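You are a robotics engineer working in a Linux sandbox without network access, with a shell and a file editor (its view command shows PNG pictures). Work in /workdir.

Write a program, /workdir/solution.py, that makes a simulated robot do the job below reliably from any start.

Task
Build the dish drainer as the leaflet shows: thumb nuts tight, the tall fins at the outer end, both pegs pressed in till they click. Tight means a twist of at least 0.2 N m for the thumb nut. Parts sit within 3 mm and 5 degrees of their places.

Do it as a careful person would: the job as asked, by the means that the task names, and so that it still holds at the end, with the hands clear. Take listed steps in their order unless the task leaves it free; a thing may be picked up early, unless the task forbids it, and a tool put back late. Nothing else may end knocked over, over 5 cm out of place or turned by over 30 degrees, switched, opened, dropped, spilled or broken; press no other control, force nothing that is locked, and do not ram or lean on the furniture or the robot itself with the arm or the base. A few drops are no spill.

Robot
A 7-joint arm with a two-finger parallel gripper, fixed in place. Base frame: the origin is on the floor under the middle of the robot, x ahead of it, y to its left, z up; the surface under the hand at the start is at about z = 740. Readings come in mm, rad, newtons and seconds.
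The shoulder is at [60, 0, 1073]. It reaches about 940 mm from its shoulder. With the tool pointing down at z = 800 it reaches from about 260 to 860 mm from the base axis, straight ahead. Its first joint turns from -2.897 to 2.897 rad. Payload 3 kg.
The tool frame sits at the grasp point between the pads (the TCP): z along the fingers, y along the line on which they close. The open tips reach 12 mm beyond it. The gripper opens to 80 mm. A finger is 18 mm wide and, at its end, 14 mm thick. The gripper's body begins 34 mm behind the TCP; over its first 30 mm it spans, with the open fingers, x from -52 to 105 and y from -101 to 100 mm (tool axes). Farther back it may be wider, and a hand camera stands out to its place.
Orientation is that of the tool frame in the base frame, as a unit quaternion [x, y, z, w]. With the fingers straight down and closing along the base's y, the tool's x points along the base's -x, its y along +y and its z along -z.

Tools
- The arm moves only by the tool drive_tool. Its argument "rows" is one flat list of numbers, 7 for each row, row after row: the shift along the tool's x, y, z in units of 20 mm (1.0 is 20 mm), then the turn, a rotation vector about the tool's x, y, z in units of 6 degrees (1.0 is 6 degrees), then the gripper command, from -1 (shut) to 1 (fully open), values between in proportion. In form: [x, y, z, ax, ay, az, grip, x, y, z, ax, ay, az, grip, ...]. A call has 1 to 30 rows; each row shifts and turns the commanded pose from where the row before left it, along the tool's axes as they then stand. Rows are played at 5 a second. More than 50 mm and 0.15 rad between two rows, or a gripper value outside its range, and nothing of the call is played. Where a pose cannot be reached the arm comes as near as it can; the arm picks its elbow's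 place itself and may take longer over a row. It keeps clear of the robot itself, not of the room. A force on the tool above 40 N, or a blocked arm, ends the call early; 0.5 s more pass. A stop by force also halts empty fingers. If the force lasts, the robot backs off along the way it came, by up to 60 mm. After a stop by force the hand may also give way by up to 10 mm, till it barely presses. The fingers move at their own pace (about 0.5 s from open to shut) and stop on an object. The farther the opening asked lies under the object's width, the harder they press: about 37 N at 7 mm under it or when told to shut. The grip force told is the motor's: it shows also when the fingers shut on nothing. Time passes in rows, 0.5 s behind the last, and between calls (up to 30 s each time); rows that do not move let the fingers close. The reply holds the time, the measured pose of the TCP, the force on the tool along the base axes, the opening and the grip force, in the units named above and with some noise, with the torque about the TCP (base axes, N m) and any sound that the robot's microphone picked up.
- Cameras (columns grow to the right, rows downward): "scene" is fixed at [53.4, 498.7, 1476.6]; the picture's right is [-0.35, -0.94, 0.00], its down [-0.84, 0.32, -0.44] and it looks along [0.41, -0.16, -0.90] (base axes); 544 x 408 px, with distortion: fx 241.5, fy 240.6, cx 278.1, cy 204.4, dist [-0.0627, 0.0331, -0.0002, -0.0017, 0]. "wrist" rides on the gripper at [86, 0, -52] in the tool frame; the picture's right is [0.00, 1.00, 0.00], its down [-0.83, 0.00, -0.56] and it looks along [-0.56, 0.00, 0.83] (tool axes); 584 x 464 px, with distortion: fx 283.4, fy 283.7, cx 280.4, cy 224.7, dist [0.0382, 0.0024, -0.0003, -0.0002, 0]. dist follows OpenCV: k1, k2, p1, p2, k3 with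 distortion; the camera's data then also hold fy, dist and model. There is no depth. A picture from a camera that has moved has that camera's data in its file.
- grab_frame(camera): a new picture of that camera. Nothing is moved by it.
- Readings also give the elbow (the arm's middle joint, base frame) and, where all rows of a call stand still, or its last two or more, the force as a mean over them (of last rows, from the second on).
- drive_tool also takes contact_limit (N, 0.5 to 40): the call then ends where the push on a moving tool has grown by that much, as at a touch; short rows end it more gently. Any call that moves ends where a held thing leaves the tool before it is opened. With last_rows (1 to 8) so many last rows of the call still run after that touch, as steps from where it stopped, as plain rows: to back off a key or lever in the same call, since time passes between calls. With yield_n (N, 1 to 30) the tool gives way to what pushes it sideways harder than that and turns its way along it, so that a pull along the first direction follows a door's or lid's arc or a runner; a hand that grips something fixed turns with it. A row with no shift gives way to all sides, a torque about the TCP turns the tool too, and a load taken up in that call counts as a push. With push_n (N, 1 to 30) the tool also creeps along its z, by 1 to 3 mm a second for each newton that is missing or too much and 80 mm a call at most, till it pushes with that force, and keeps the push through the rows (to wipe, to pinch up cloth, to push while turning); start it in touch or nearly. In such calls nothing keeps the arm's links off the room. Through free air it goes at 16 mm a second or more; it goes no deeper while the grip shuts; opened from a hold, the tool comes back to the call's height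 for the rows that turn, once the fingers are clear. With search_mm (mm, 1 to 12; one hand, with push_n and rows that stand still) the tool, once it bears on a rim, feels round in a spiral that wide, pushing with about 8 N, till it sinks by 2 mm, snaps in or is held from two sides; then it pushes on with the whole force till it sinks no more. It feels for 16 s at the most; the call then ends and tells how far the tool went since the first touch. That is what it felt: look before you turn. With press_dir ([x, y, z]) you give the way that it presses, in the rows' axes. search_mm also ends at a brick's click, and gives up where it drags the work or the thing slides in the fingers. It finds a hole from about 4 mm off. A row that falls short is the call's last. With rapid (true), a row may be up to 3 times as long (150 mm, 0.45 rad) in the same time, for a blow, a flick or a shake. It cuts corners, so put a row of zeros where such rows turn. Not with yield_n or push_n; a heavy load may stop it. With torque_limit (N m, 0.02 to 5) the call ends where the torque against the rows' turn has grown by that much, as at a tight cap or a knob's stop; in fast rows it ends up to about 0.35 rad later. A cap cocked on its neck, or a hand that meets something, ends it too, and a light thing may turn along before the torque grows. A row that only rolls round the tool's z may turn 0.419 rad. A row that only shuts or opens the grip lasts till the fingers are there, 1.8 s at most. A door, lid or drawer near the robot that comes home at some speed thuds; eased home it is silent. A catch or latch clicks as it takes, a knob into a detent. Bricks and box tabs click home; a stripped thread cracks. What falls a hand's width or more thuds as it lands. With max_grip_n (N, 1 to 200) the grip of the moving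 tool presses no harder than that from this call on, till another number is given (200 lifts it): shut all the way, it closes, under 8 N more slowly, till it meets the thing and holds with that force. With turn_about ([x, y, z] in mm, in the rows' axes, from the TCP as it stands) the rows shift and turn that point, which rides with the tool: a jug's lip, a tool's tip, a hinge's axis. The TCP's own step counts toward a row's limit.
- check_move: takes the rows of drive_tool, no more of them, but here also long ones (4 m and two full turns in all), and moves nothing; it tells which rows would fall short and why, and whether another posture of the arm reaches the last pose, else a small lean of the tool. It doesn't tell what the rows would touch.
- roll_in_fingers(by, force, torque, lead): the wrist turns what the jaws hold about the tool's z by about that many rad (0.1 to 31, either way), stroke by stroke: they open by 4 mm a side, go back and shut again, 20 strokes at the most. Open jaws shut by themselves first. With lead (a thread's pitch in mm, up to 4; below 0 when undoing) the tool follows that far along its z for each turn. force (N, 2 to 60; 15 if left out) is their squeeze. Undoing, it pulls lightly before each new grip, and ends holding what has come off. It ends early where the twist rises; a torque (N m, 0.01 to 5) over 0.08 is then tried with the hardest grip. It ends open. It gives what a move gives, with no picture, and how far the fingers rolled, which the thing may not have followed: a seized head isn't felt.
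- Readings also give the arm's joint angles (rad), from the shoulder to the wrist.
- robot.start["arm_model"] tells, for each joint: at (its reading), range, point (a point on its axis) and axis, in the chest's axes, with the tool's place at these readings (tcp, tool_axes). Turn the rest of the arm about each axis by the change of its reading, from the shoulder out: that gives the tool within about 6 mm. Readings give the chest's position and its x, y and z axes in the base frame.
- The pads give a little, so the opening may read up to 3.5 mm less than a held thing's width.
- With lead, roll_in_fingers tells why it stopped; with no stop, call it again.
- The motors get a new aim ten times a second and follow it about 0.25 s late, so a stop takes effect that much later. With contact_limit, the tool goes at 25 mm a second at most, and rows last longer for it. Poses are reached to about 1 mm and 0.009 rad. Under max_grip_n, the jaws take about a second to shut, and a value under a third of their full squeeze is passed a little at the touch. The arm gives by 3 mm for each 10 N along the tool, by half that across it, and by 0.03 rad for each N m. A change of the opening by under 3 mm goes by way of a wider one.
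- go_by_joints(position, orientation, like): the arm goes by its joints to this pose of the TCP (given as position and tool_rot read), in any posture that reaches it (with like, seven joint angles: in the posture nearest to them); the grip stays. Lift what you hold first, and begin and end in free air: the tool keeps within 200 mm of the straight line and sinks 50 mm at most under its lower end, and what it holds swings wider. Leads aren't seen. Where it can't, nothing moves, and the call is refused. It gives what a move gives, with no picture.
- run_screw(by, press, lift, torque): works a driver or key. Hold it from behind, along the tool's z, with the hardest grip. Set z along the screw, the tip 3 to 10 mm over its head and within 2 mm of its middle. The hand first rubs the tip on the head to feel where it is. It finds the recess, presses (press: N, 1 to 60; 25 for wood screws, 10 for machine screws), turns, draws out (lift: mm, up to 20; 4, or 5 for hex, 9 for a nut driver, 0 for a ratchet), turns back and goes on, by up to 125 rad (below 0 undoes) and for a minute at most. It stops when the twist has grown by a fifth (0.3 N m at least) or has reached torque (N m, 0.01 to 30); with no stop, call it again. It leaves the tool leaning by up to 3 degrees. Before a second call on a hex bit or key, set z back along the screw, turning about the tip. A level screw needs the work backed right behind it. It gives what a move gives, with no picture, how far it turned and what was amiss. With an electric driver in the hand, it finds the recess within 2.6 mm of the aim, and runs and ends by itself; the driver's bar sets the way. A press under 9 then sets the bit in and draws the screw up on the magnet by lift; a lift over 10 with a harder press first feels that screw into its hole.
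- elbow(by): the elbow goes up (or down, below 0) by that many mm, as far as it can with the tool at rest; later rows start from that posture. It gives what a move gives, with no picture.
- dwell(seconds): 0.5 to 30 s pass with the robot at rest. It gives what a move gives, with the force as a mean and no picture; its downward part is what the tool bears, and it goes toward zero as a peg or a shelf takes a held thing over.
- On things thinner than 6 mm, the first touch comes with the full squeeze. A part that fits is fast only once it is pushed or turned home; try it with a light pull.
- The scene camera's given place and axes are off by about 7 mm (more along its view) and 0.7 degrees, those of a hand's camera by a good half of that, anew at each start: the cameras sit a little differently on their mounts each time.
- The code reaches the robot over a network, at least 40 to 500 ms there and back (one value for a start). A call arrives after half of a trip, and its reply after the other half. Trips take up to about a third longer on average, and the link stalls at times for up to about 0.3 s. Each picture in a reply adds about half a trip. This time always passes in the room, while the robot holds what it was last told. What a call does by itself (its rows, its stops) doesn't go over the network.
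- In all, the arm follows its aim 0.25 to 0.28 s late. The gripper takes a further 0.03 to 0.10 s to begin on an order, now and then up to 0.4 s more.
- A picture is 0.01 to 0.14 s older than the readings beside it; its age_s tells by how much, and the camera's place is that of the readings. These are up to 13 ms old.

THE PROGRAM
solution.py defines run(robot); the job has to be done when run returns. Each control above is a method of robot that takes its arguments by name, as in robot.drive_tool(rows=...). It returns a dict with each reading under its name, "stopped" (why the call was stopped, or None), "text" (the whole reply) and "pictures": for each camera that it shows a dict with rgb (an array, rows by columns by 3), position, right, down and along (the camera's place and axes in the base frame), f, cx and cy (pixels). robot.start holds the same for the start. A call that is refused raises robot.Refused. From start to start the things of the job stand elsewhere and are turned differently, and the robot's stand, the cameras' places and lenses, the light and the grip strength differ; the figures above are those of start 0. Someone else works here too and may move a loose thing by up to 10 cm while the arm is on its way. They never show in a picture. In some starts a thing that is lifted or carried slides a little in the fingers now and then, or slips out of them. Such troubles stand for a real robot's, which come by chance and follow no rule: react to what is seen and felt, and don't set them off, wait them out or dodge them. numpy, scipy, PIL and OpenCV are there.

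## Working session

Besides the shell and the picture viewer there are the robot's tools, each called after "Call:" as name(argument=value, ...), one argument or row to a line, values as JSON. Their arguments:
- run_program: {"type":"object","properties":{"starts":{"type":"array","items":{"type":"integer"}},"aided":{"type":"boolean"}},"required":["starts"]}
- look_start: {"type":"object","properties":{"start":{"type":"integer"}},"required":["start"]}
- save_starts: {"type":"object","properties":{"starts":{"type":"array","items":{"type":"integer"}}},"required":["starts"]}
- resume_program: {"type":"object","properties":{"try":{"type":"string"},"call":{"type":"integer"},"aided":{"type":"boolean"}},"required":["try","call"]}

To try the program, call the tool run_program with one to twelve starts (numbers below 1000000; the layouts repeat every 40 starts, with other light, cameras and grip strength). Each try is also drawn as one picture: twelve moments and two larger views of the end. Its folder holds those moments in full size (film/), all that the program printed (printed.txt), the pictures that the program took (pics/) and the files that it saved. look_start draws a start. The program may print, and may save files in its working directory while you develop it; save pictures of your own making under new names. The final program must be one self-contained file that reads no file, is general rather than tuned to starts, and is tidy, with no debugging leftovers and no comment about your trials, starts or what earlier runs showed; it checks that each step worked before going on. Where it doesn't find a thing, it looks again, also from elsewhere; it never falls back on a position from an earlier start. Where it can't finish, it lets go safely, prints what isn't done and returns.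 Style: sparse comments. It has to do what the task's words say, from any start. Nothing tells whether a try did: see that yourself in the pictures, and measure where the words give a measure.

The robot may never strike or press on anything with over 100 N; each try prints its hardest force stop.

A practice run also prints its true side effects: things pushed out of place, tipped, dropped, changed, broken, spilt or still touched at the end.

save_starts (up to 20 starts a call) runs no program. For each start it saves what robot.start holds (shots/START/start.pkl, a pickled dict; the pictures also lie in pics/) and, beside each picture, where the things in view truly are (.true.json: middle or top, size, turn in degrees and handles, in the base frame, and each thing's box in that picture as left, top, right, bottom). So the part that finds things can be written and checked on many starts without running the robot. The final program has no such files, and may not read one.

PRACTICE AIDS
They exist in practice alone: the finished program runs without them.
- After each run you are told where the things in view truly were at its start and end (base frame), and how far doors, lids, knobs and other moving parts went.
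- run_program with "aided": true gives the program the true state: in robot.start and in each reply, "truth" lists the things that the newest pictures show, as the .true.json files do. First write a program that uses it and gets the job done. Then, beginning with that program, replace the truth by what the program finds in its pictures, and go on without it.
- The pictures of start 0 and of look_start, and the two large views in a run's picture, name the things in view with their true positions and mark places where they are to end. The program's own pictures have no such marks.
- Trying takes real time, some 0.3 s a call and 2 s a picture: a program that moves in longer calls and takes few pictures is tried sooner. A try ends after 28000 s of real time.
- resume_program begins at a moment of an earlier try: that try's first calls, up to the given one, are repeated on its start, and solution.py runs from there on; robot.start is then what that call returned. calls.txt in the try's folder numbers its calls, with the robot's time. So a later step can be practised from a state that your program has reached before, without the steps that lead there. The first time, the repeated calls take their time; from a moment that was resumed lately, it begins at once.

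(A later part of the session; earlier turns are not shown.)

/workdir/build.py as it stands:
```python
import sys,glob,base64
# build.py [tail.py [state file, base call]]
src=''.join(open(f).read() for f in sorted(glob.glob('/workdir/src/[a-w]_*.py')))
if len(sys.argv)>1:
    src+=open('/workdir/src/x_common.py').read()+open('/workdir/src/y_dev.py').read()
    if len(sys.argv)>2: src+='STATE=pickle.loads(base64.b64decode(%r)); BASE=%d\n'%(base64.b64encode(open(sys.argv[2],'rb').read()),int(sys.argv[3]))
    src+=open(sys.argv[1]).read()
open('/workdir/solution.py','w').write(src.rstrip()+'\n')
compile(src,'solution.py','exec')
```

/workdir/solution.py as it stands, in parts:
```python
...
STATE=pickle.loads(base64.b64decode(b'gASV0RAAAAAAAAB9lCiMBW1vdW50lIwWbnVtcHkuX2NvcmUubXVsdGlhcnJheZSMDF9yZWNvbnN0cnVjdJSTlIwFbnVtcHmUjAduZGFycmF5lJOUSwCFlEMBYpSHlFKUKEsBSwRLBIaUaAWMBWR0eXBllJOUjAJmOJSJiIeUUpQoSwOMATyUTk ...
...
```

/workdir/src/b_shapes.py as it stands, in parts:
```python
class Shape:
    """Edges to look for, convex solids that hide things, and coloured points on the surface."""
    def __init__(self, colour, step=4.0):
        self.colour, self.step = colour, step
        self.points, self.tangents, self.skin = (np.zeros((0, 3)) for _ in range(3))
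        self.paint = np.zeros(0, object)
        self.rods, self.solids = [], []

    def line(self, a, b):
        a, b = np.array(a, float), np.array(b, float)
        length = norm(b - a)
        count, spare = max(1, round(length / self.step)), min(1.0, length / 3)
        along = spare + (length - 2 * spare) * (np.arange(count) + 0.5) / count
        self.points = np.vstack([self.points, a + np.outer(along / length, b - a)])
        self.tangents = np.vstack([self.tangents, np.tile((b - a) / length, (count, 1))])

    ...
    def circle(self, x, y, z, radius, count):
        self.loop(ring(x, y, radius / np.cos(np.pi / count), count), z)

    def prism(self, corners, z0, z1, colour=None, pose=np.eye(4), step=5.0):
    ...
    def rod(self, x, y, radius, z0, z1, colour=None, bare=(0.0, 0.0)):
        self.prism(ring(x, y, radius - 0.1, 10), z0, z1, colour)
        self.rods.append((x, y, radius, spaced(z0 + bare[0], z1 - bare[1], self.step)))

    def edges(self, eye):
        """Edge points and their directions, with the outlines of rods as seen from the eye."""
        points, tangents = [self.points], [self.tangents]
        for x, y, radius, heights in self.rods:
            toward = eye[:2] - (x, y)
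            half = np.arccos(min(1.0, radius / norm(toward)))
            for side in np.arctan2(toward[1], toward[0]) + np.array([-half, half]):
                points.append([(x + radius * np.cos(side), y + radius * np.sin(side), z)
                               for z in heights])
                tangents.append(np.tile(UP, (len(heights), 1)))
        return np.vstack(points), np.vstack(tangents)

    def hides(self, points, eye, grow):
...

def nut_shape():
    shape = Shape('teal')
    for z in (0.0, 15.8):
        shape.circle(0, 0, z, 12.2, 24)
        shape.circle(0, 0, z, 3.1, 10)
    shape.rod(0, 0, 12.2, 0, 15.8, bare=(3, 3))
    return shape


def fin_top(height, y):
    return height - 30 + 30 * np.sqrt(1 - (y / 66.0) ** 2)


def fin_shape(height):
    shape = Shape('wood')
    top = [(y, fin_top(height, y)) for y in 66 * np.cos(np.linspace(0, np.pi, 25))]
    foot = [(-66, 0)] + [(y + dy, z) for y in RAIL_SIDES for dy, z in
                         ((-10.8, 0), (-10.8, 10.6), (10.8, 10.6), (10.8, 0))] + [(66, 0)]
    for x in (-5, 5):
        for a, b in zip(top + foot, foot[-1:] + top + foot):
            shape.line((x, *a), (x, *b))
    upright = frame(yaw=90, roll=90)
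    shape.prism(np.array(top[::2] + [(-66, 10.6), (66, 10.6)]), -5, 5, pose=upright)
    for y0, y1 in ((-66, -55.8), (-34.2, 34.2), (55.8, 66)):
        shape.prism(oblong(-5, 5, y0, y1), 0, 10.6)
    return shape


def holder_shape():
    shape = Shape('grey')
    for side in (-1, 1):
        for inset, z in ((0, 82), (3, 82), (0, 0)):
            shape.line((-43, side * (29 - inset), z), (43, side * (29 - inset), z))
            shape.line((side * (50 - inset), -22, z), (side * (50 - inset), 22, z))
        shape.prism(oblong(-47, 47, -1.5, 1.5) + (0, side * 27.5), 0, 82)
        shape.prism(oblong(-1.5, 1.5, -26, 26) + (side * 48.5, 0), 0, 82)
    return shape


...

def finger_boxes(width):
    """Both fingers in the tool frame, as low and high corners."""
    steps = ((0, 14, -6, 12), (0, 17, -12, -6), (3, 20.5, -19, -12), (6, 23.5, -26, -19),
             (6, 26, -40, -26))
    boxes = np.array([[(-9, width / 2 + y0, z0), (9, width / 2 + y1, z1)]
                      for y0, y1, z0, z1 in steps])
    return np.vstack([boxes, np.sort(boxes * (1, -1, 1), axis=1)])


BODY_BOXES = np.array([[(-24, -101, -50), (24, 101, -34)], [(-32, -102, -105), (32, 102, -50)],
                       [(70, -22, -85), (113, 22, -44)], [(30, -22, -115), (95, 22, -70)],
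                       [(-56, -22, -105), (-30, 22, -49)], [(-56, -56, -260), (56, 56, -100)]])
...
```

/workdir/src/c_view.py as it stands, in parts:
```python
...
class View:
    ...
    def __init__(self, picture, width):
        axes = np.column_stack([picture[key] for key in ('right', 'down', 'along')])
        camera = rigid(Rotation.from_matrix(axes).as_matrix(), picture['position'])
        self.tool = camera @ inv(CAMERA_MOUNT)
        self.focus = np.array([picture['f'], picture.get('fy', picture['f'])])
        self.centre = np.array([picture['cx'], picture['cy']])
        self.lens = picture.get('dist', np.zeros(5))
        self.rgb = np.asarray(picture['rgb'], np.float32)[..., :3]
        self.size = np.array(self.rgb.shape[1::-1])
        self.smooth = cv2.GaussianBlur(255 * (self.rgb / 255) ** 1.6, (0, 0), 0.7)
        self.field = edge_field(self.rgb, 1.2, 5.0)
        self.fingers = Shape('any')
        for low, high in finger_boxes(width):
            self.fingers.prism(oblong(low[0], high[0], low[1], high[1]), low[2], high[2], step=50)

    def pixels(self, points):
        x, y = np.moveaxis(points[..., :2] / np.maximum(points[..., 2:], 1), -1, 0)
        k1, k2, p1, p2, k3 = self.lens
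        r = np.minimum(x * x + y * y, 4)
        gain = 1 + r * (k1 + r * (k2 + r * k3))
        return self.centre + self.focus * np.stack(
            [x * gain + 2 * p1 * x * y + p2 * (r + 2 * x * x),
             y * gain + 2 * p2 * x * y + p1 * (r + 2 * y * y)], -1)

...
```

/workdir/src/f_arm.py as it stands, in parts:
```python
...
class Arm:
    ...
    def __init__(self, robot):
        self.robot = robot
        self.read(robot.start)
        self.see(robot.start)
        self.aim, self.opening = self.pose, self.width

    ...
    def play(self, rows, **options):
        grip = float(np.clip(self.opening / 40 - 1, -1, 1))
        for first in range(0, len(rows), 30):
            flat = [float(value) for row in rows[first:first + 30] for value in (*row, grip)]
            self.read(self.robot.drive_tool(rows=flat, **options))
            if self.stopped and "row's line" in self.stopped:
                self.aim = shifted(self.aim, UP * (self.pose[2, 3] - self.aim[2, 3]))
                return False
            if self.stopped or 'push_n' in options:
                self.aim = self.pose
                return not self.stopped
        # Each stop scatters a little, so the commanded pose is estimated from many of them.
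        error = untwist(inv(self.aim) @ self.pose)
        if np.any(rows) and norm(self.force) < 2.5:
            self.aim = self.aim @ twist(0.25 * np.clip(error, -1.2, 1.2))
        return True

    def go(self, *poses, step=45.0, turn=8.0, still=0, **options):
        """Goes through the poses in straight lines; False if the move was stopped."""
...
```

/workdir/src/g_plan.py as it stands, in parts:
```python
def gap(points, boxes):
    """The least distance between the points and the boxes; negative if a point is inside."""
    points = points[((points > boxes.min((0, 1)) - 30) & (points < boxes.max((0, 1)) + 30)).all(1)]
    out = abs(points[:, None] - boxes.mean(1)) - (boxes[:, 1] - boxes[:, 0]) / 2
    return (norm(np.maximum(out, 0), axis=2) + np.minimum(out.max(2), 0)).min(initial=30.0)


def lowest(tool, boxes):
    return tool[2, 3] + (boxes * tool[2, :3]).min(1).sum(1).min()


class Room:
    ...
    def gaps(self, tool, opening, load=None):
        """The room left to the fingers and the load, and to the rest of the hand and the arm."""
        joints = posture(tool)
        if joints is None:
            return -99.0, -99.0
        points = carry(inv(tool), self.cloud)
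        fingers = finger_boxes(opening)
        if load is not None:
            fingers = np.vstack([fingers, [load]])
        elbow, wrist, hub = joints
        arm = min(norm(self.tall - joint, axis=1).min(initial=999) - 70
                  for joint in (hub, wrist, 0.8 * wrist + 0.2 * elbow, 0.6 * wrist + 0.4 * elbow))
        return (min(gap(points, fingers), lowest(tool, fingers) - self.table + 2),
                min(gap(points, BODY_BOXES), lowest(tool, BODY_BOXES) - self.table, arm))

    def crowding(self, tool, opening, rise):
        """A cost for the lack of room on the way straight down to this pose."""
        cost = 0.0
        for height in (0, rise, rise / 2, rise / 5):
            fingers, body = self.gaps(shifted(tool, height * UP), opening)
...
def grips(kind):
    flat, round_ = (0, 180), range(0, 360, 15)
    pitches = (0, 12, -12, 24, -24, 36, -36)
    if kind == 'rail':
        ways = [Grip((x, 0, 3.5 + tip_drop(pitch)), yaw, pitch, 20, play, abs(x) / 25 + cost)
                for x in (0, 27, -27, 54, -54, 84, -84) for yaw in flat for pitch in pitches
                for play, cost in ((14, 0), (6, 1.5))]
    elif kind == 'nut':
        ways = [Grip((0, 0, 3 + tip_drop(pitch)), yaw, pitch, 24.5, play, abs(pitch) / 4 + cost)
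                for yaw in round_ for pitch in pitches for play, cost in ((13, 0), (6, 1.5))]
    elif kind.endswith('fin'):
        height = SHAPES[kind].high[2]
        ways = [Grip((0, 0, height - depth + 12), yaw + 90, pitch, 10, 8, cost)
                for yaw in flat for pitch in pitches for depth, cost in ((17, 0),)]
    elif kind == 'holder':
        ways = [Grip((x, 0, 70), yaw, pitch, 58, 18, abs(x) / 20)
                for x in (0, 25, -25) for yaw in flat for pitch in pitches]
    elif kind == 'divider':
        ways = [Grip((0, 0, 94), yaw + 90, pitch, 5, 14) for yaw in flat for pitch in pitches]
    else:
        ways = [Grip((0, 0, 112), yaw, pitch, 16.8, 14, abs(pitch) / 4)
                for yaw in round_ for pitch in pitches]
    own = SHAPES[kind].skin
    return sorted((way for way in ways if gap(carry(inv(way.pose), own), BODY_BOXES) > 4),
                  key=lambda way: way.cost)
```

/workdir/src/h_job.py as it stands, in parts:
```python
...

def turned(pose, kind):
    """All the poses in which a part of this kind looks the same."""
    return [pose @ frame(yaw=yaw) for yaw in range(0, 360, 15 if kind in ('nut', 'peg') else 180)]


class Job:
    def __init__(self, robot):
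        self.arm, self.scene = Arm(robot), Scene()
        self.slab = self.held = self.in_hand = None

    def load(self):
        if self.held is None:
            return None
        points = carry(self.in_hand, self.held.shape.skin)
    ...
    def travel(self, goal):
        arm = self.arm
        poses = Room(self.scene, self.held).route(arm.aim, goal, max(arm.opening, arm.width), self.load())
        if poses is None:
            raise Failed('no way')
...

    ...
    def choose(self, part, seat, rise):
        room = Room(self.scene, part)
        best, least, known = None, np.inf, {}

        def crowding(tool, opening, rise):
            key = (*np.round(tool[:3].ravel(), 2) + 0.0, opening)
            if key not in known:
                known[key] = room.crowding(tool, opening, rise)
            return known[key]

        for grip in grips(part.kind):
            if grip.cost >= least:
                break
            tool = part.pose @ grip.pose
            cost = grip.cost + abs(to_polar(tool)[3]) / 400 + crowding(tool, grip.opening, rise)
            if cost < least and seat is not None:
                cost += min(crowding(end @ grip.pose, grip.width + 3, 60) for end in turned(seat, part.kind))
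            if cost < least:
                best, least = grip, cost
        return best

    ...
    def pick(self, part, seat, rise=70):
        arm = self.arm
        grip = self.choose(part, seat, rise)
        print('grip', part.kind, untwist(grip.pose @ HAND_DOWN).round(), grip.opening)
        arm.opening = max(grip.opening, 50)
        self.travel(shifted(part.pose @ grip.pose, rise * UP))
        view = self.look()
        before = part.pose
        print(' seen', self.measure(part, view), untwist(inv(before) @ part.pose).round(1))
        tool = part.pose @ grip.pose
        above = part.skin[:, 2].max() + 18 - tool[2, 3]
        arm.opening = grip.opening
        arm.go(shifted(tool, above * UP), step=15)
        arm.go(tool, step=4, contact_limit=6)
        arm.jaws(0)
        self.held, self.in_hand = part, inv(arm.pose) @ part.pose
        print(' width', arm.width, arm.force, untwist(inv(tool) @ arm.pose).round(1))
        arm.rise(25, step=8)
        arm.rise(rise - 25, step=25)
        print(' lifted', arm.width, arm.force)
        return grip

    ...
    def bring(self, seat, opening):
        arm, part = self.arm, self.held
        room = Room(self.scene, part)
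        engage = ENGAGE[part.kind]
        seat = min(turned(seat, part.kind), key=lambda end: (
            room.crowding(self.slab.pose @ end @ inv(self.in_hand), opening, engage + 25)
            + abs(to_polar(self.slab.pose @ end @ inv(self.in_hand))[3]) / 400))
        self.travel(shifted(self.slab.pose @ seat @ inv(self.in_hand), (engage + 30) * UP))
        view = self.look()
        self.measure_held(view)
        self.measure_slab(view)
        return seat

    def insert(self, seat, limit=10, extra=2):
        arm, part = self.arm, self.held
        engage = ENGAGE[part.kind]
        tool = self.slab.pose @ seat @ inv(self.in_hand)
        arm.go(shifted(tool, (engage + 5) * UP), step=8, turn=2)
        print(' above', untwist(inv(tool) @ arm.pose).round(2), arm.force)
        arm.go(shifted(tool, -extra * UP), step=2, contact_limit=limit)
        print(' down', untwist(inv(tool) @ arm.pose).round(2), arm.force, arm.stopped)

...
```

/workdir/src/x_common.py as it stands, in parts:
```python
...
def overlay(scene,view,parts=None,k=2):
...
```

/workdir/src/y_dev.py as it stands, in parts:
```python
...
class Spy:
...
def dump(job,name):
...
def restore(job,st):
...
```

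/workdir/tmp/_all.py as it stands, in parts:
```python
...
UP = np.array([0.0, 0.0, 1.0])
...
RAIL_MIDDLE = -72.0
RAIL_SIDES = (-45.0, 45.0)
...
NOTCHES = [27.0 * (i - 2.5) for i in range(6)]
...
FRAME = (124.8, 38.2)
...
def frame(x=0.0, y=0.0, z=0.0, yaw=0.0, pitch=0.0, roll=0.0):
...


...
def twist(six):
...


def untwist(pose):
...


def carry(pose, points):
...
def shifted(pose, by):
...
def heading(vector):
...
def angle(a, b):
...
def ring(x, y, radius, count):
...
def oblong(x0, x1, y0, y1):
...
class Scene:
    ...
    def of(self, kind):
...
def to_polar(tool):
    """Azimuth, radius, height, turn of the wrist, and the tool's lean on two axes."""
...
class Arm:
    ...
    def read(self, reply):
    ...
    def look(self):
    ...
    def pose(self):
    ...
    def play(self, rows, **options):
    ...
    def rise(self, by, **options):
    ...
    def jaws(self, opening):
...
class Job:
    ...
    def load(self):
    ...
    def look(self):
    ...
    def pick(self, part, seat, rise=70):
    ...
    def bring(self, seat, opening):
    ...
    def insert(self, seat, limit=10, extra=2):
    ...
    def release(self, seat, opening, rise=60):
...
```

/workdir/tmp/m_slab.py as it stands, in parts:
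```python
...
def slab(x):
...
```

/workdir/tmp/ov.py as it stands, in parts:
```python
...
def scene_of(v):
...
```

View /workdir/tmp/v.png

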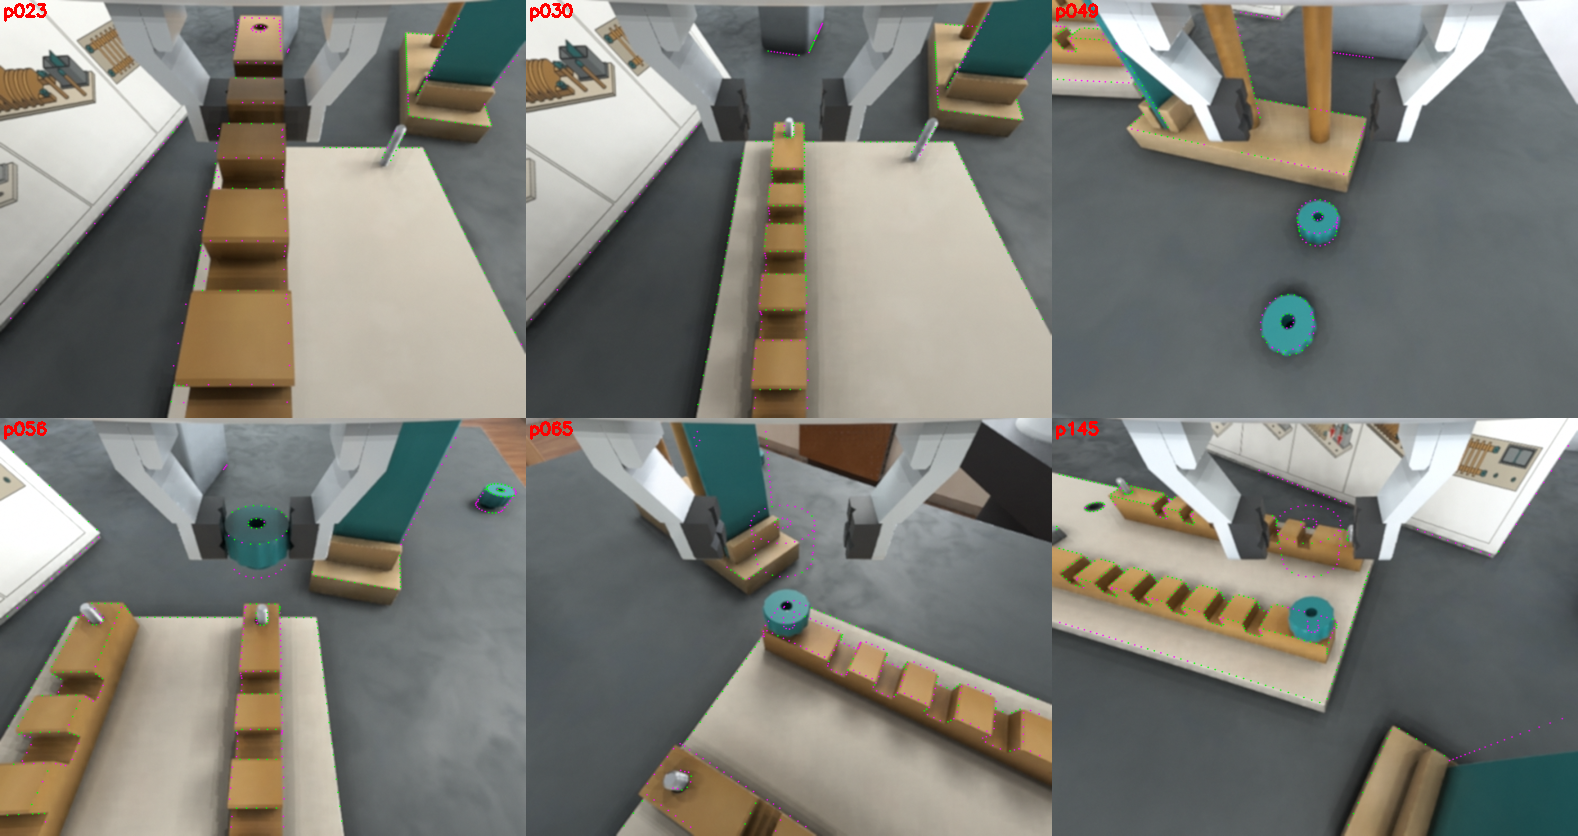

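```bash
cd /workdir; cat > tmp/e5.py <<'E'
def run(robot):
    job=Job(Spy(robot)); restore(job,STATE); sc=job.scene; arm=job.arm; arm.aim=arm.pose
    def show(tag): print(tag,'rel %.1f'%to_polar(arm.pose)[3],arm.force,arm.torque[2],arm.width,(arm.stopped or '')[:40], [l for l in arm.text.split('\n') if 'sound' in l or 'hear' in l])
    def roll(by,step=24,**kw):
        n=int(np.ceil(abs(by)/step)); arm.aim=arm.aim@frame(yaw=by)
        return arm.play([np.r_[0,0,0,0,0,by/n/6]]*n,**kw)
    roll(120)
    arm.opening=0; arm.play([np.zeros(6)],max_grip_n=200); show('grip')
    for i in range(22): roll(2.5,step=0.9); show('tight')
    for i in range(3): arm.play([np.zeros(6)]); show('rest')
    print([ (t['name'],t['centre'],t['yaw']) for t in arm.robot.truth if 'slab' in t['name'] or 'nut' in t['name']])
    arm.jaws(36); arm.rise(50); job.look()
E
python3 build.py tmp/e5.py runs/013_start0/nut_down.state 127
python3 - <<'E'
exec(open('/workdir/tmp/ov.py').read().split("if __name__")[0])
ims=[]
for f,(u,v) in (('runs/012_start0/p056.pkl',(285,130)),('runs/012_start0/p049.pkl',(270,340)),('runs/013_start0/p145.pkl',(290,225)),('runs/012_start0/p056.pkl',(100,220))):
    V=load('/workdir/'+f); im=overlay(scene_of(V),V,k=4); ims.append(im[4*v-220:4*v+220,4*u-200:4*u+200])
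cv2.imwrite('/workdir/tmp/v.png',np.hstack(ims))
E
```

```text
(no output)
```

Call:
resume_program(
  try="013_start0",
  call=127,
  aided=true,
)

```text
start 0: the program ran to its end; ended at 241 s after 30 calls; force stops 0; side effects: none; picture: runs/014_start0/film.png
truly, at the start (base frame, mm): drainer slab middle [415.0, 458.0, 765.0], turned 143.0 degrees; notched rail middle [291.0, 363.0, 751.0], turned 136.0 degrees; notched rail middle [400.0, 175.0, 751.0], turned 127.0 degrees; tall plate fin middle [135.0, 809.0, 795.0], turned -56.0 degrees; tall plate fin middle [191.0, 724.0, 795.0], turned -56.0 degrees; tall plate fin middle [210.0, 695.0, 795.0], turned -56.0 degrees; short plate fin middle [154.0, 780.0, 779.0], turned -56.0 degrees; short plate fin middle [172.0, 752.0, 779.0], turned -56.0 degrees; short plate fin middle [229.0, 667.0, 779.0], turned -56.0 degrees; cutlery holder middle [776.0, 243.0, 781.0], turned -51.0 degrees; cutlery divider middle [547.0, 211.0, 809.0], turned -51.0 degrees; thumb nut middle [141.0, 447.0, 748.0], turned -35.0 degrees; thumb nut middle [10.0, 569.0, 748.0], turned 104.0 degrees; thumb nut middle [577.0, 67.0, 748.0], turned 40.0 degrees; thumb nut middle [532.0, 26.0, 748.0], turned 5.0 degrees; drying peg middle [583.0, 167.0, 808.0], turned 129.0 degrees
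truly, at the end (base frame, mm): drainer slab middle [415.0, 459.0, 765.0], turned 143.0 degrees; notched rail middle [499.0, 451.0, 768.0], turned -37.0 degrees; notched rail middle [445.0, 380.0, 768.0], turned 143.0 degrees; tall plate fin middle [135.0, 809.0, 795.0], turned -56.0 degrees; tall plate fin middle [191.0, 724.0, 795.0], turned -56.0 degrees; tall plate fin middle [210.0, 695.0, 795.0], turned -56.0 degrees; short plate fin middle [154.0, 780.0, 779.0], turned -56.0 degrees; short plate fin middle [172.0, 752.0, 779.0], turned -56.0 degrees; short plate fin middle [229.0, 667.0, 779.0], turned -56.0 degrees; cutlery holder middle [776.0, 243.0, 781.0], turned -51.0 degrees; cutlery divider middle [550.0, 208.0, 809.0], turned -51.0 degrees; thumb nut middle [141.0, 447.0, 748.0], turned -35.0 degrees; thumb nut middle [10.0, 569.0, 748.0], turned 104.0 degrees; thumb nut middle [528.0, 317.0, 787.0], turned -123.0 degrees; thumb nut middle [532.0, 26.0, 748.0], turned 5.0 degrees; drying peg middle [618.0, 124.0, 808.0], turned 129.0 degrees
grip rel -55.2 [-0.7 -2.5  0. ] -0.04 25.2  []
tight rel -57.4 [-1.6 -0.8  2.2] 0.05 25.2  []
tight rel -59.8 [-1.8 -3.   3.8] 0.17 25.2  []
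tight rel -62.2 [-0.9 -2.4  1.4] 0.16 25.2  []
tight rel -64.7 [ 0.  -0.7  2.7] 0.18 25.2  []
tight rel -66.9 [-1.4 -2.   1. ] 0.13 25.2  []
tight rel -69.6 [-2.1 -0.8  1.9] 0.19 24.7  []
tight rel -72.1 [-3.2 -3.3  1.3] 0.12 24.6  []
tight rel -74.7 [-3.  -3.5  2.5] 0.13 24.5  []
tight rel -77.0 [-3.4 -3.5  0.8] 0.22 24.5  []
tight rel -79.4 [-3.8 -3.2  5. ] 0.2 24.5  []
tight rel -82.0 [-2.7 -1.9  3.9] 0.28 24.5  []
tight rel -84.5 [-3.5 -3.6  4.2] 0.28 24.5  []
tight rel -86.8 [-3.2 -2.7  4.2] 0.26 24.5  []
tight rel -89.4 [-2.9 -2.6  5. ] 0.39 24.5  []
tight rel -91.7 [-2.9 -4.2  3.1] 0.3 24.5  []
tight rel -94.3 [-0.6 -0.2  1.2] 0.38 24.8  []
tight rel -96.8 [-2.6 -1.2  3.5] 0.42 24.8  []
tight rel -99.2 [-3.2 -0.1  3.8] 0.45 24.8  []
tight rel -101.6 [-0.3  0.2  1.4] 0.37 24.9  []
tight rel -104.1 [ 0.  -4.3 -0.2] 0.34 24.8  []
tight rel -107.0 [-3.1 -0.2  4. ] 0.35 25.1  []
tight rel -109.2 [-1.5  1.5  0.9] 0.31 25.1  []
rest rel -109.4 [-4.5  0.5  2.3] 0.16 25.0  []
rest rel -109.6 [-5.7  1.7  1.9] 0.08 25.0  []
rest rel -109.6 [-5.3  1.   1.6] 0.07 25.0  []
[('drainer slab', [415.0, 459.0, 765.0], 143.0), ('thumb nut', [141.0, 447.0, 748.0], -35.0), ('thumb nut', [10.0, 569.0, 748.0], 104.0), ('thumb nut', [528.0, 317.0, 787.0], -123.0), ('thumb nut', [532.0, 26.0, 748.0], 5.0)]
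```

View /workdir/tmp/v.png

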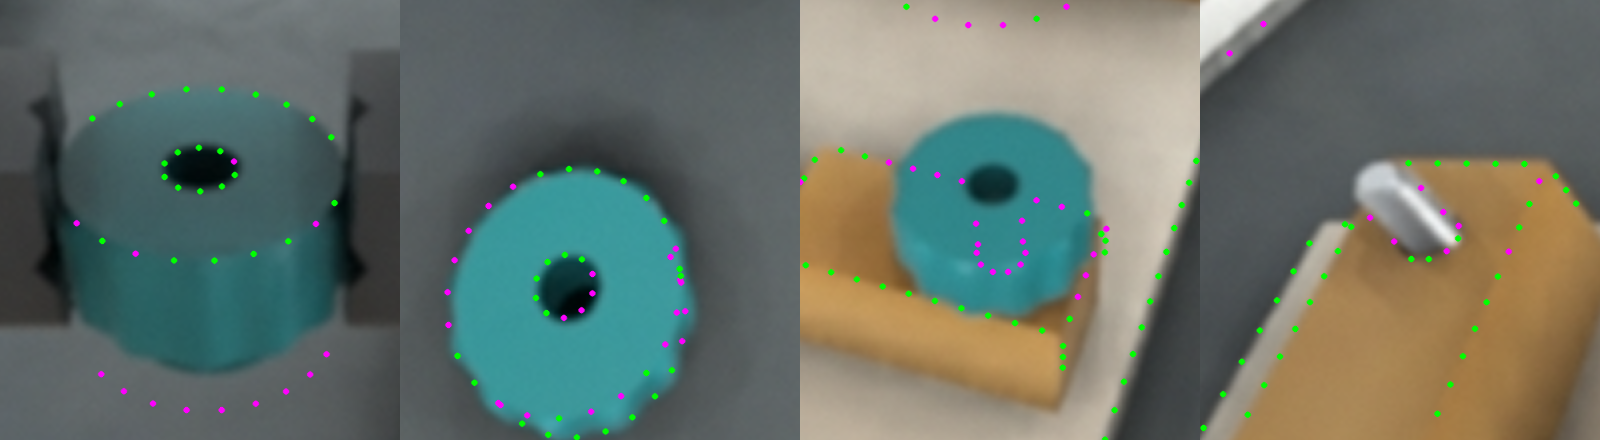

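```bash
cd /workdir; cat > tmp/e6.py <<'E'
def run(robot):
    job=Job(Spy(robot)); restore(job,STATE); sc=job.scene; arm=job.arm; arm.aim=arm.pose
    def search(seat,h,n=10):
        tool=job.slab.pose@seat@inv(job.in_hand)
        if arm.pose[2,3]-tool[2,3]>h+2.5:
            arm.play([np.zeros(6)]*5,push_n=n,search_mm=3,press_dir=[float(v) for v in arm.aim[:3,:3].T@-UP])
            print(' search',untwist(inv(tool)@arm.pose),arm.force,arm.stopped,{k:v for k,v in arm.robot.last.items() if k not in robot.start and k!='truth'})
    order=sorted(sc.of('tall fin'),key=lambda p:norm(p.middle-job.slab.middle))
    for fin,x in zip(order,NOTCHES):
        seat=frame(RAIL_MIDDLE+x,0,0.9)
        job.pick(fin,job.slab.pose@seat,rise=60)
        seat=job.bring(seat,13); job.insert(seat,limit=6); search(seat,0); job.release(seat,13.5)
    dump(job,'tall')
E
python3 build.py tmp/e6.py runs/010_start0/rails.state 47
```

```text
(no output)
```

Call:
resume_program(
  try="010_start0",
  call=47,
  aided=true,
)

```text
start 0: the program crashed; ended at 145 s after 32 calls; force stops 0; side effects: none; picture: runs/015_start0/film.png
truly, at the start (base frame, mm): drainer slab middle [415.0, 458.0, 765.0], turned 143.0 degrees; notched rail middle [291.0, 363.0, 751.0], turned 136.0 degrees; notched rail middle [400.0, 175.0, 751.0], turned 127.0 degrees; tall plate fin middle [135.0, 809.0, 795.0], turned -56.0 degrees; tall plate fin middle [191.0, 724.0, 795.0], turned -56.0 degrees; tall plate fin middle [210.0, 695.0, 795.0], turned -56.0 degrees; short plate fin middle [154.0, 780.0, 779.0], turned -56.0 degrees; short plate fin middle [172.0, 752.0, 779.0], turned -56.0 degrees; short plate fin middle [229.0, 667.0, 779.0], turned -56.0 degrees; cutlery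 holder middle [776.0, 243.0, 781.0], turned -51.0 degrees; cutlery divider middle [547.0, 211.0, 809.0], turned -51.0 degrees; thumb nut middle [141.0, 447.0, 748.0], turned -35.0 degrees; thumb nut middle [10.0, 569.0, 748.0], turned 104.0 degrees; thumb nut middle [577.0, 67.0, 748.0], turned 40.0 degrees; thumb nut middle [532.0, 26.0, 748.0], turned 5.0 degrees; drying peg middle [583.0, 167.0, 808.0], turned 129.0 degrees
truly, at the end (base frame, mm): drainer slab middle [415.0, 458.0, 765.0], turned 143.0 degrees; notched rail middle [499.0, 450.0, 768.0], turned -37.0 degrees; notched rail middle [445.0, 378.0, 768.0], turned 143.0 degrees; tall plate fin middle [135.0, 809.0, 795.0], turned -56.0 degrees; tall plate fin middle [504.0, 390.0, 806.0], turned 143.0 degrees; tall plate fin middle [525.0, 374.0, 806.0], turned -37.0 degrees; short plate fin middle [154.0, 780.0, 779.0], turned -56.0 degrees; short plate fin middle [172.0, 752.0, 779.0], turned -56.0 degrees; short plate fin middle [229.0, 667.0, 779.0], turned -56.0 degrees; cutlery divider middle [547.0, 211.0, 809.0], turned -51.0 degrees; thumb nut middle [141.0, 447.0, 748.0], turned -35.0 degrees; thumb nut middle [10.0, 569.0, 748.0], turned 104.0 degrees; thumb nut middle [577.0, 67.0, 748.0], turned 40.0 degrees; thumb nut middle [532.0, 26.0, 748.0], turned 5.0 degrees; drying peg middle [583.0, 167.0, 808.0], turned 129.0 degrees; drying peg middle [618.0, 124.0, 808.0], turned 129.0 degrees
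0.93  0.18] (np.float64(0.8170731707317073), 82)
 slab [-0.13  0.33  0.   -0.    0.   -0.04] (np.float64(0.9602649006622517), 151)
 above [ -1.5   -1.87 -24.38   0.11   0.08   0.03] [-0.3  0.2 -0.2]
 down [-1.63 -0.98 -7.58  0.11  0.08  0.13] [-0.3  0.2 -0.3] stopped in row 11: the force on the tool changed by as much as was asked; the commanded pose now lies on the row's line, as far along as the tool got
 search [-0.92 -0.94  0.12  0.27  0.28 -0.74] [1.  2.8 6.2] None {'mean force': [-0.45, -0.6, 6.86], "joints allow a turn about the tool's z of": [2.967, -4.014], 'the tool went since the first touch': [-1.1, -1.2, -0.5]}
 placed [ 0.84  2.67 -0.22 -0.08 -0.08  0.51] (np.float64(0.9252336448598131), 107)
grip tall fin [ 0.  0. 90.  0. -0. 90.] 18
 seen (np.float64(0.9402985074626866), 67) [ 1.   3.9  0.   0.   0.  -0.3]
 width 9.8 [-0.9 -0.2  0.4] [-1.3  0.9  2.1  0.1  0.1  0.5]
 lifted 9.8 [-0.1  1.2 -0.4]
 in hand [ 2.81  0.52 -3.4  -0.21  2.35  0.46] (np.float64(0.8958333333333334), 96)
 slab [-0.42  0.29 -0.   -0.    0.   -0.02] (np.float64(0.9617486338797814), 183)
 above [ -1.07  -0.78 -22.79  -0.3    0.15   0.07] [ 0.2  0.5 -0.8]
 down [ -1.51   0.16 -16.07  -0.04   0.4   -0.09] [-0.5 -0.8  0. ] stopped in row 7: the force on the tool changed by as much as was asked; the commanded pose now lies on the row's line, as far along as the tool got
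 search [-1.45  0.02 -4.07  0.37  1.89  0.06] [0.2 0.1 0.2] stopped in row 5: it sank and bears again, or is held from two sides; the commanded pose is now the measured one {'mean force': [-1.06, -1.01, 5.57], "joints allow a turn about the tool's z of": [6.109, -0.873], 'the tool went since the first touch': [-0.2, -0.3, -11.7], 'stopped in row 5': 'it sank and bears again, or is held from two sides; the commanded pose is now the measured one'}
 placed [ 0.56 -0.22 -0.75 -0.1  -0.47 -0.01] (np.float64(1.0), 86)
Traceback (most recent call last):
  File "solution.py", line 892, in run
    job.pick(fin,job.slab.pose@seat,rise=60)
    ~~~~~~~~^^^^^^^^^^^^^^^^^^^^^^^^^^^^^^^^
  File "solution.py", line 763, in pick
    print('grip', part.kind, untwist(grip.pose @ HAND_DOWN).round(), grip.opening)
                                     ^^^^^^^^^
AttributeError: 'NoneType' object has no attribute 'pose'
```

```bash
cd /workdir; head -5 runs/015_start0/printed.txt; python3 tmp/ov.py tmp/v.png 3 0.9 runs/015_start0/*.pkl
```

```text
grip tall fin [ 0.  0. 90.  0. -0. 90.] 18
 seen (np.float64(1.0), 103) [ 0.8  2.   0.   0.  -0.  -0.4]
 width 9.4 [0.7 0.  0.5] [-3.4 -1.1 -1.  -0.1 -0.4  0.4]
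 lifted 9.4 [0.  0.6 0.4]
 in hand [ 1.05 -0.6   0.15 -0.24 -0.93  0.18] (np.float64(0.8170731707317073), 82)
```

View /workdir/tmp/v.png

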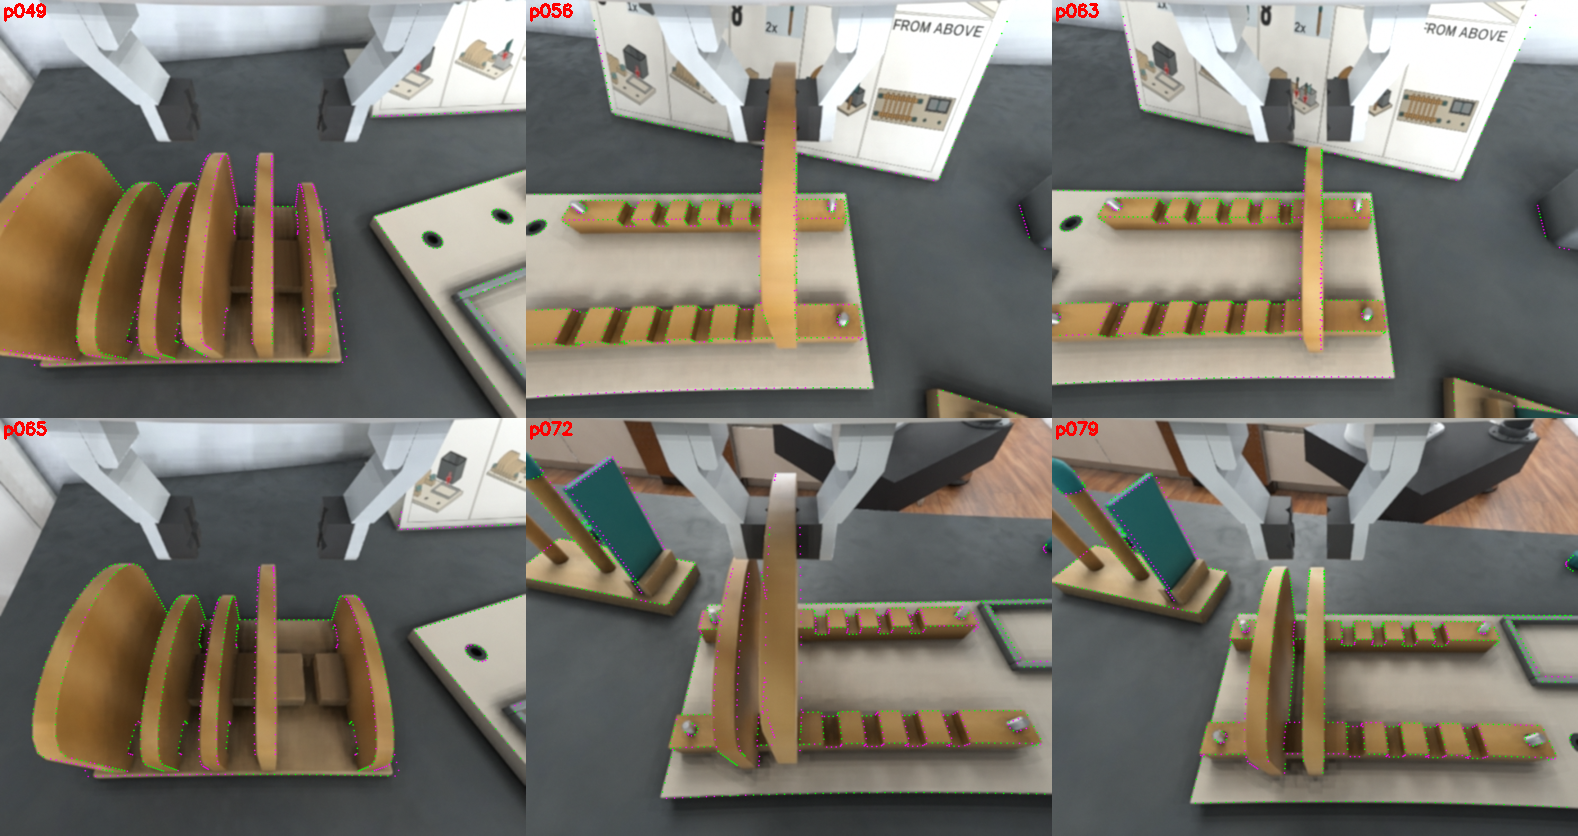

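```bash
cd /workdir; python3 - <<'E'
def sub(p,a,b,c=1):
    s=open(p).read(); assert a in s,(p,a); open(p,'w').write(s.replace(a,b) if c==0 else s.replace(a,b,c))
def cut(p,a,b,new):
    s=open(p).read(); i=s.index(a); j=s.index(b,i); open(p,'w').write(s[:i]+new+s[j:])
open('tmp/ed.py','w').write('''def sub(p,a,b,c=1):
    p='/workdir/src/'+p; s=open(p).read(); assert a in s,(p,a); open(p,'w').write(s.replace(a,b) if c==0 else s.replace(a,b,c))
def cut(p,a,b,new):
    p='/workdir/src/'+p; s=open(p).read(); i=s.index(a); j=s.index(b,i) if b else len(s); open(p,'w').write(s[:i]+new+s[j:])
''')
exec(open('tmp/ed.py').read())
sub('b_shapes.py',"self.rods, self.solids = [], []","self.rods, self.arches, self.solids = [], [], []")
sub('b_shapes.py','''    def line(self, a, b):
        a, b = np.array(a, float), np.array(b, float)
        length = norm(b - a)
        count, spare = max(1, round(length / self.step)), min(1.0, length / 3)''','''    def line(self, a, b, step=None):
        a, b = np.array(a, float), np.array(b, float)
        length = norm(b - a)
        count, spare = max(1, round(length / (step or self.step))), min(1.0, length / 3)''')
sub('b_shapes.py','''        return np.vstack(points), np.vstack(tangents)
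''','''        for arch in self.arches:
            rays = (arch - eye[1:]) @ (1, 1j)
            bearing = np.angle(rays / rays.mean())
            for end in {bearing.argmin(), bearing.argmax()} - {0, len(arch) - 1}:
                points.append([(x, *arch[end]) for x in np.linspace(-4, 4, 7)])
                tangents.append(np.tile((1, 0, 0), (7, 1)))
        return np.vstack(points), np.vstack(tangents)
''')
sub('b_shapes.py',"with the outlines of rods as seen","with the outlines of rounded faces as seen")
cut('b_shapes.py','def fin_top','def holder_shape','''def fin_shape(height):
    shape = Shape('wood')
    arch = ring(0, 0, 1, 192)[:97] * (66, 30) + (0, height - 30)
    foot = [(-66, 0)] + [(y + dy, z) for y in RAIL_SIDES for dy, z in
                         ((-10.8, 0), (-10.8, 10.6), (10.8, 10.6), (10.8, 0))] + [(66, 0)]
    outline = np.vstack([arch[::4], foot])
    for x in (-5, 5):
        for a, b in zip(outline, np.roll(outline, 1, 0)):
            shape.line((x, *a), (x, *b))
    for y in (-66, 66):
        shape.line((-5, y, 0), (5, y, 0), step=1.2)
    shape.arches.append(arch)
    shape.prism(np.vstack([arch[::8], (-66, 10.6), (66, 10.6)]), -5, 5, pose=frame(yaw=90, roll=90))
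    for y0, y1 in ((-66, -55.8), (-34.2, 34.2), (55.8, 66)):
        shape.prism(oblong(-5, 5, y0, y1), 0, 10.6)
    return shape


''')
cut('b_shapes.py','def nut_shape','def fin_shape','''def nut_shape():
    shape = Shape('teal')
    shape.circle(0, 0, 15.8, 12.2, 24)
    shape.circle(0, 0, 15.8, 3.1, 10)
    shape.rod(0, 0, 12.3, 4, 15.8, bare=(2, 2))
    shape.prism(ring(0, 0, 9, 10), 0, 4)
    return shape


''')
cut('b_shapes.py','def finger_boxes','BODY_BOXES','''FLARE = 0.48


def finger_shape(width):
    """Both fingers in the tool frame: straight tips, flaring out further back."""
    shape = Shape('any')
    for yaw in (0, 180):
        pose = frame(yaw=yaw) @ frame(y=width / 2, yaw=90, roll=90)
        shape.prism(oblong(0, 15, -7, 12), -10, 10, pose=pose, step=30)
        shape.prism(np.array([(8, -50), (35, -50), (15, -7), (3, -7)]), -11, 11, pose=pose, step=30)
    return shape


''')
cut('c_view.py',"        self.fingers = Shape('any')","    def pixels","        self.fingers = finger_shape(width)\n\n")
cut('g_plan.py',"        points = carry(inv(tool), self.cloud)","    def crowding",'''        points = carry(inv(tool), self.cloud)
        folded = np.c_[points[:, 0], abs(points[:, 1]) + FLARE * np.clip(points[:, 2] + 6, -25, 0),
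                       points[:, 2]]
        finger = np.array([[(-9, opening / 2, -36), (9, opening / 2 + 14, 12)]])
        floor = min(lowest(tool, finger), lowest(tool, finger * (1, -1, 1))) - self.table
        near = min(gap(folded, finger), floor + 2)
        if load is not None:
            near = min(near, gap(points, load[None]), lowest(tool, load[None]) - self.table)
        elbow, wrist, hub = joints
        arm = min(norm(self.tall - joint, axis=1).min(initial=999) - 70
                  for joint in (hub, wrist, 0.8 * wrist + 0.2 * elbow, 0.6 * wrist + 0.4 * elbow))
        return near, min(gap(points, BODY_BOXES), lowest(tool, BODY_BOXES) - self.table, arm)

''')
sub('g_plan.py',"for depth, cost in ((17, 0),)]","for depth, cost in ((15 if height > 80 else 12, 0),)]")
cut('f_arm.py',"        # Each stop scatters","    def go(",'''        # Each stop scatters a little, so the commanded pose is estimated from several of them.
        steps = 20 * norm(np.array(rows)[:, :3], axis=1)
        self.doubt += (0.003 * steps.sum()) ** 2 + 0.02
        if steps.any() and norm(self.force) < 2.5:
            gain = self.doubt / (self.doubt + 0.36 + (0.035 * steps.max()) ** 2)
            error = np.clip(untwist(inv(self.aim) @ self.pose), -4, 4)
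            self.aim = self.aim @ twist(error * np.repeat([gain, 0.15], 3))
            self.doubt *= 1 - gain
        return True

''')
sub('f_arm.py',"self.aim, self.opening = self.pose, self.width","self.aim, self.doubt, self.opening = self.pose, 1.0, self.width")
sub('h_job.py',"        arm.go(shifted(tool, (engage + 5) * UP), step=8, turn=2)","        for height in (12, 7, 4):\n            arm.go(shifted(tool, (engage + height) * UP), step=6, turn=2)")
sub('h_job.py',"""            if cost < least and seat is not None:
                cost += min(crowding(end @ grip.pose, grip.width + 3, 60) for end in turned(seat, part.kind))""","""            if cost < least and seat is not None:
                cost += min(crowding(self.slab.pose @ end @ grip.pose, grip.width + 3, 60) + extra
                            for end, extra in endings(seat, part.kind))""")
cut('h_job.py',"def turned","class Job",'''def endings(seat, kind):
    """The poses in which a part may be let go so that it comes to rest on its seat, with costs."""
    leans = [(0, 0), (3, 1), (5, 2), (7, 3), (9, 4), (11, 4)] if kind == 'short fin' else [(0, 0)]
    return [(seat @ frame(z=16 + early, pitch=lean) @ frame(z=-16, yaw=yaw), lean / 4)
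            for lean, early in leans for yaw in range(0, 360, 15 if kind in ('nut', 'peg') else 180)]


''')
cut('h_job.py',"        seat = min(turned","        view = self.look()",'''        seat, _ = min(endings(seat, part.kind), key=lambda end: (
            room.crowding(self.slab.pose @ end[0] @ inv(self.in_hand), opening, engage + 25) + end[1]
            + abs(to_polar(self.slab.pose @ end[0] @ inv(self.in_hand))[3]) / 400))
        print(' ending', untwist(seat).round(1), room.gaps(self.slab.pose @ seat @ inv(self.in_hand), opening))
        self.travel(shifted(self.slab.pose @ seat @ inv(self.in_hand), (engage + 30) * UP))
''')
E
cat > tmp/e6.py <<'E'
def run(robot):
    job=Job(Spy(robot)); restore(job,STATE); sc=job.scene; arm=job.arm; arm.aim=arm.pose
    def search(seat,n=8):
        tool=job.slab.pose@seat@inv(job.in_hand)
        if arm.pose[2,3]-tool[2,3]>2.5:
            arm.go(shifted(tool,-2*UP),step=2,contact_limit=6); print(' again',untwist(inv(tool)@arm.pose))
        if arm.pose[2,3]-tool[2,3]>2.5:
            arm.play([np.zeros(6)]*5,push_n=n,search_mm=3,press_dir=[float(v) for v in arm.aim[:3,:3].T@-UP])
            print(' search',untwist(inv(tool)@arm.pose),arm.force,arm.stopped,arm.robot.last.get('the tool went since the first touch'))
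    def do(part,seat,op,rise=60):
        job.pick(part,seat,rise=rise)
        end=job.bring(seat,op); job.insert(end,limit=6); search(end); job.look(); job.release(seat@frame(yaw=heading(end[:3,0])),op)
    key=lambda p:norm(p.middle-job.slab.middle)
    for fin,x in zip(sorted(sc.of('tall fin'),key=key)+sorted(sc.of('short fin'),key=key),NOTCHES):
        do(fin,frame(RAIL_MIDDLE+x,0,0.9),13.5); dump(job,'fin%d'%x)
    do(sc.of('holder')[0],frame(*FRAME),70); dump(job,'holder')
    do(sc.of('divider')[0],frame(*FRAME,3),20); dump(job,'divider')
E
python3 build.py tmp/e6.py runs/010_start0/rails.state 47
```

```text
(no output)
```

Call:
resume_program(
  try="010_start0",
  call=47,
  aided=true,
)

```text
start 0: the program ran to its end; ended at 328 s after 153 calls; force stops 0; side effects: none; picture: runs/016_start0/film.png
truly, at the start (base frame, mm): drainer slab middle [415.0, 458.0, 765.0], turned 143.0 degrees; notched rail middle [291.0, 363.0, 751.0], turned 136.0 degrees; notched rail middle [400.0, 175.0, 751.0], turned 127.0 degrees; tall plate fin middle [135.0, 809.0, 795.0], turned -56.0 degrees; tall plate fin middle [191.0, 724.0, 795.0], turned -56.0 degrees; tall plate fin middle [210.0, 695.0, 795.0], turned -56.0 degrees; short plate fin middle [154.0, 780.0, 779.0], turned -56.0 degrees; short plate fin middle [172.0, 752.0, 779.0], turned -56.0 degrees; short plate fin middle [229.0, 667.0, 779.0], turned -56.0 degrees; cutlery holder middle [776.0, 243.0, 781.0], turned -51.0 degrees; cutlery divider middle [547.0, 211.0, 809.0], turned -51.0 degrees; thumb nut middle [141.0, 447.0, 748.0], turned -35.0 degrees; thumb nut middle [10.0, 569.0, 748.0], turned 104.0 degrees; thumb nut middle [577.0, 67.0, 748.0], turned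 40.0 degrees; thumb nut middle [532.0, 26.0, 748.0], turned 5.0 degrees; drying peg middle [583.0, 167.0, 808.0], turned 129.0 degrees
truly, at the end (base frame, mm): drainer slab middle [414.0, 458.0, 765.0], turned 143.0 degrees; notched rail middle [498.0, 452.0, 768.0], turned -37.0 degrees; notched rail middle [444.0, 380.0, 768.0], turned 143.0 degrees; tall plate fin middle [482.0, 407.0, 806.0], turned -37.0 degrees; tall plate fin middle [504.0, 392.0, 806.0], turned -37.0 degrees; short plate fin middle [418.0, 456.0, 790.0], turned -37.0 degrees; short plate fin middle [439.0, 439.0, 790.0], turned -37.0 degrees; short plate fin middle [461.0, 423.0, 790.0], turned -37.0 degrees; cutlery holder middle [291.0, 502.0, 798.0], turned 143.0 degrees; cutlery divider middle [291.0, 501.0, 812.0], turned -37.0 degrees; thumb nut middle [141.0, 447.0, 748.0], turned -35.0 degrees; thumb nut middle [10.0, 569.0, 748.0], turned 104.0 degrees; thumb nut middle [577.0, 67.0, 748.0], turned 40.0 degrees; thumb nut middle [532.0, 26.0, 748.0], turned 5.0 degrees; drying peg middle [583.0, 167.0, 808.0], turned 129.0 degrees; drying peg middle [618.0, 124.0, 808.0], turned 129.0 degrees
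float64(0.9578947368421052), 95)
 slab [-0.12  0.09  0.   -0.   -0.   -0.02] (np.float64(0.9813084112149533), 214)
 above [ -2.41  -3.39 -24.38   0.11  -0.04   0.21] [-0.8  0.5 -0.6]
 down [ -3.17  -2.73 -21.07   0.21   0.26   0.18] [ 0.9  0.  -0.2] stopped in row 5: the force on the tool changed by as much as was asked; the commanded pose now lies on the row's line, as far along as the tool got
 again [ -2.25  -2.8  -20.52   0.21   0.26   0.18]
 search [-3.3   1.    0.38  0.14  1.37 -0.11] [ 0.2 -1.9  0. ] stopped in row 5: it sank and bears again, or is held from two sides; the commanded pose is now the measured one [1.9, 2.3, -2.7]
 placed [-0.29  0.52  0.92  0.23 -0.31  0.21] (np.float64(0.9369369369369369), 111)
== state fin67 call 161
grip holder [ 0.  0. 70.  0. -0.  0.] 76
 seen (np.float64(0.6713286713286714), 143) [ 1.1 -0.2 -0.  -0.  -0.  -0. ]
 width 57.6 [ 0.8 -0.3 -0.3] [-0.4 -1.1  0.7  0.   0.1  0. ]
 lifted 57.6 [ 0.5 -0.1 -1. ]
 ending [124.8  38.2   0.    0.    0.    0. ] (np.float64(30.0), np.float64(30.0))
 in hand [-0.58 -0.71  0.04  0.16 -0.73  0.06] (np.float64(0.5867768595041323), 121)
 slab [-0.06  0.3   0.    0.   -0.    0.09] (np.float64(0.8854961832061069), 131)
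 above [ -0.35   0.85 -12.32   0.21  -0.15   0.06] [-0.7  0.6 -0.7]
 down [-1.22  0.23 -0.73 -0.22 -0.    0.09] [0.1 1.1 0.1] stopped in row 8: the force on the tool changed by as much as was asked; the commanded pose now lies on the row's line, as far along as the tool got
 placed [ 0.32  0.58 -0.49  0.08  0.    0.45] (np.float64(0.7272727272727273), 132)
== state holder call 180
grip divider [ 0.  0. 94.  0. -0. 90.] 19
 seen (np.float64(0.9622641509433962), 106) [ 1.3 -0.6 -0.   0.   0.   0.5]
 width 4.5 [ 0.3  0.6 -0.2] [ 0.6  0.5 -0.6 -0.   0.1  0. ]
 lifted 4.5 [ 0.  -0.2 -0.2]
 ending [124.8  38.2   3.    0.    0.  180. ] (np.float64(16.755720760838212), np.float64(30.0))
 in hand [-0.07  0.7   0.32 -0.09 -0.69 -0.32] (np.float64(0.8695652173913043), 92)
 slab [ 0.11 -0.37 -0.    0.    0.   -0.08] (np.float64(0.648936170212766), 188)
 above [  0.65  -0.44 -84.3    0.27  -0.13   0.06] [ 1.  -0.1 -0.8]
 down [  0.42  -1.6  -76.81   0.27  -0.13   0.06] [-0.7  0.3  0.4] stopped in row 7: the force on the tool changed by as much as was asked; the commanded pose now lies on the row's line, as far along as the tool got
 again [ 1.23 -1.07 -0.79 -0.14 -0.08  0.06]
 placed [-0.65  0.37 -1.25 -0.31  0.46 -0.21] (np.float64(0.9365079365079365), 63)
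== state divider call 200
```

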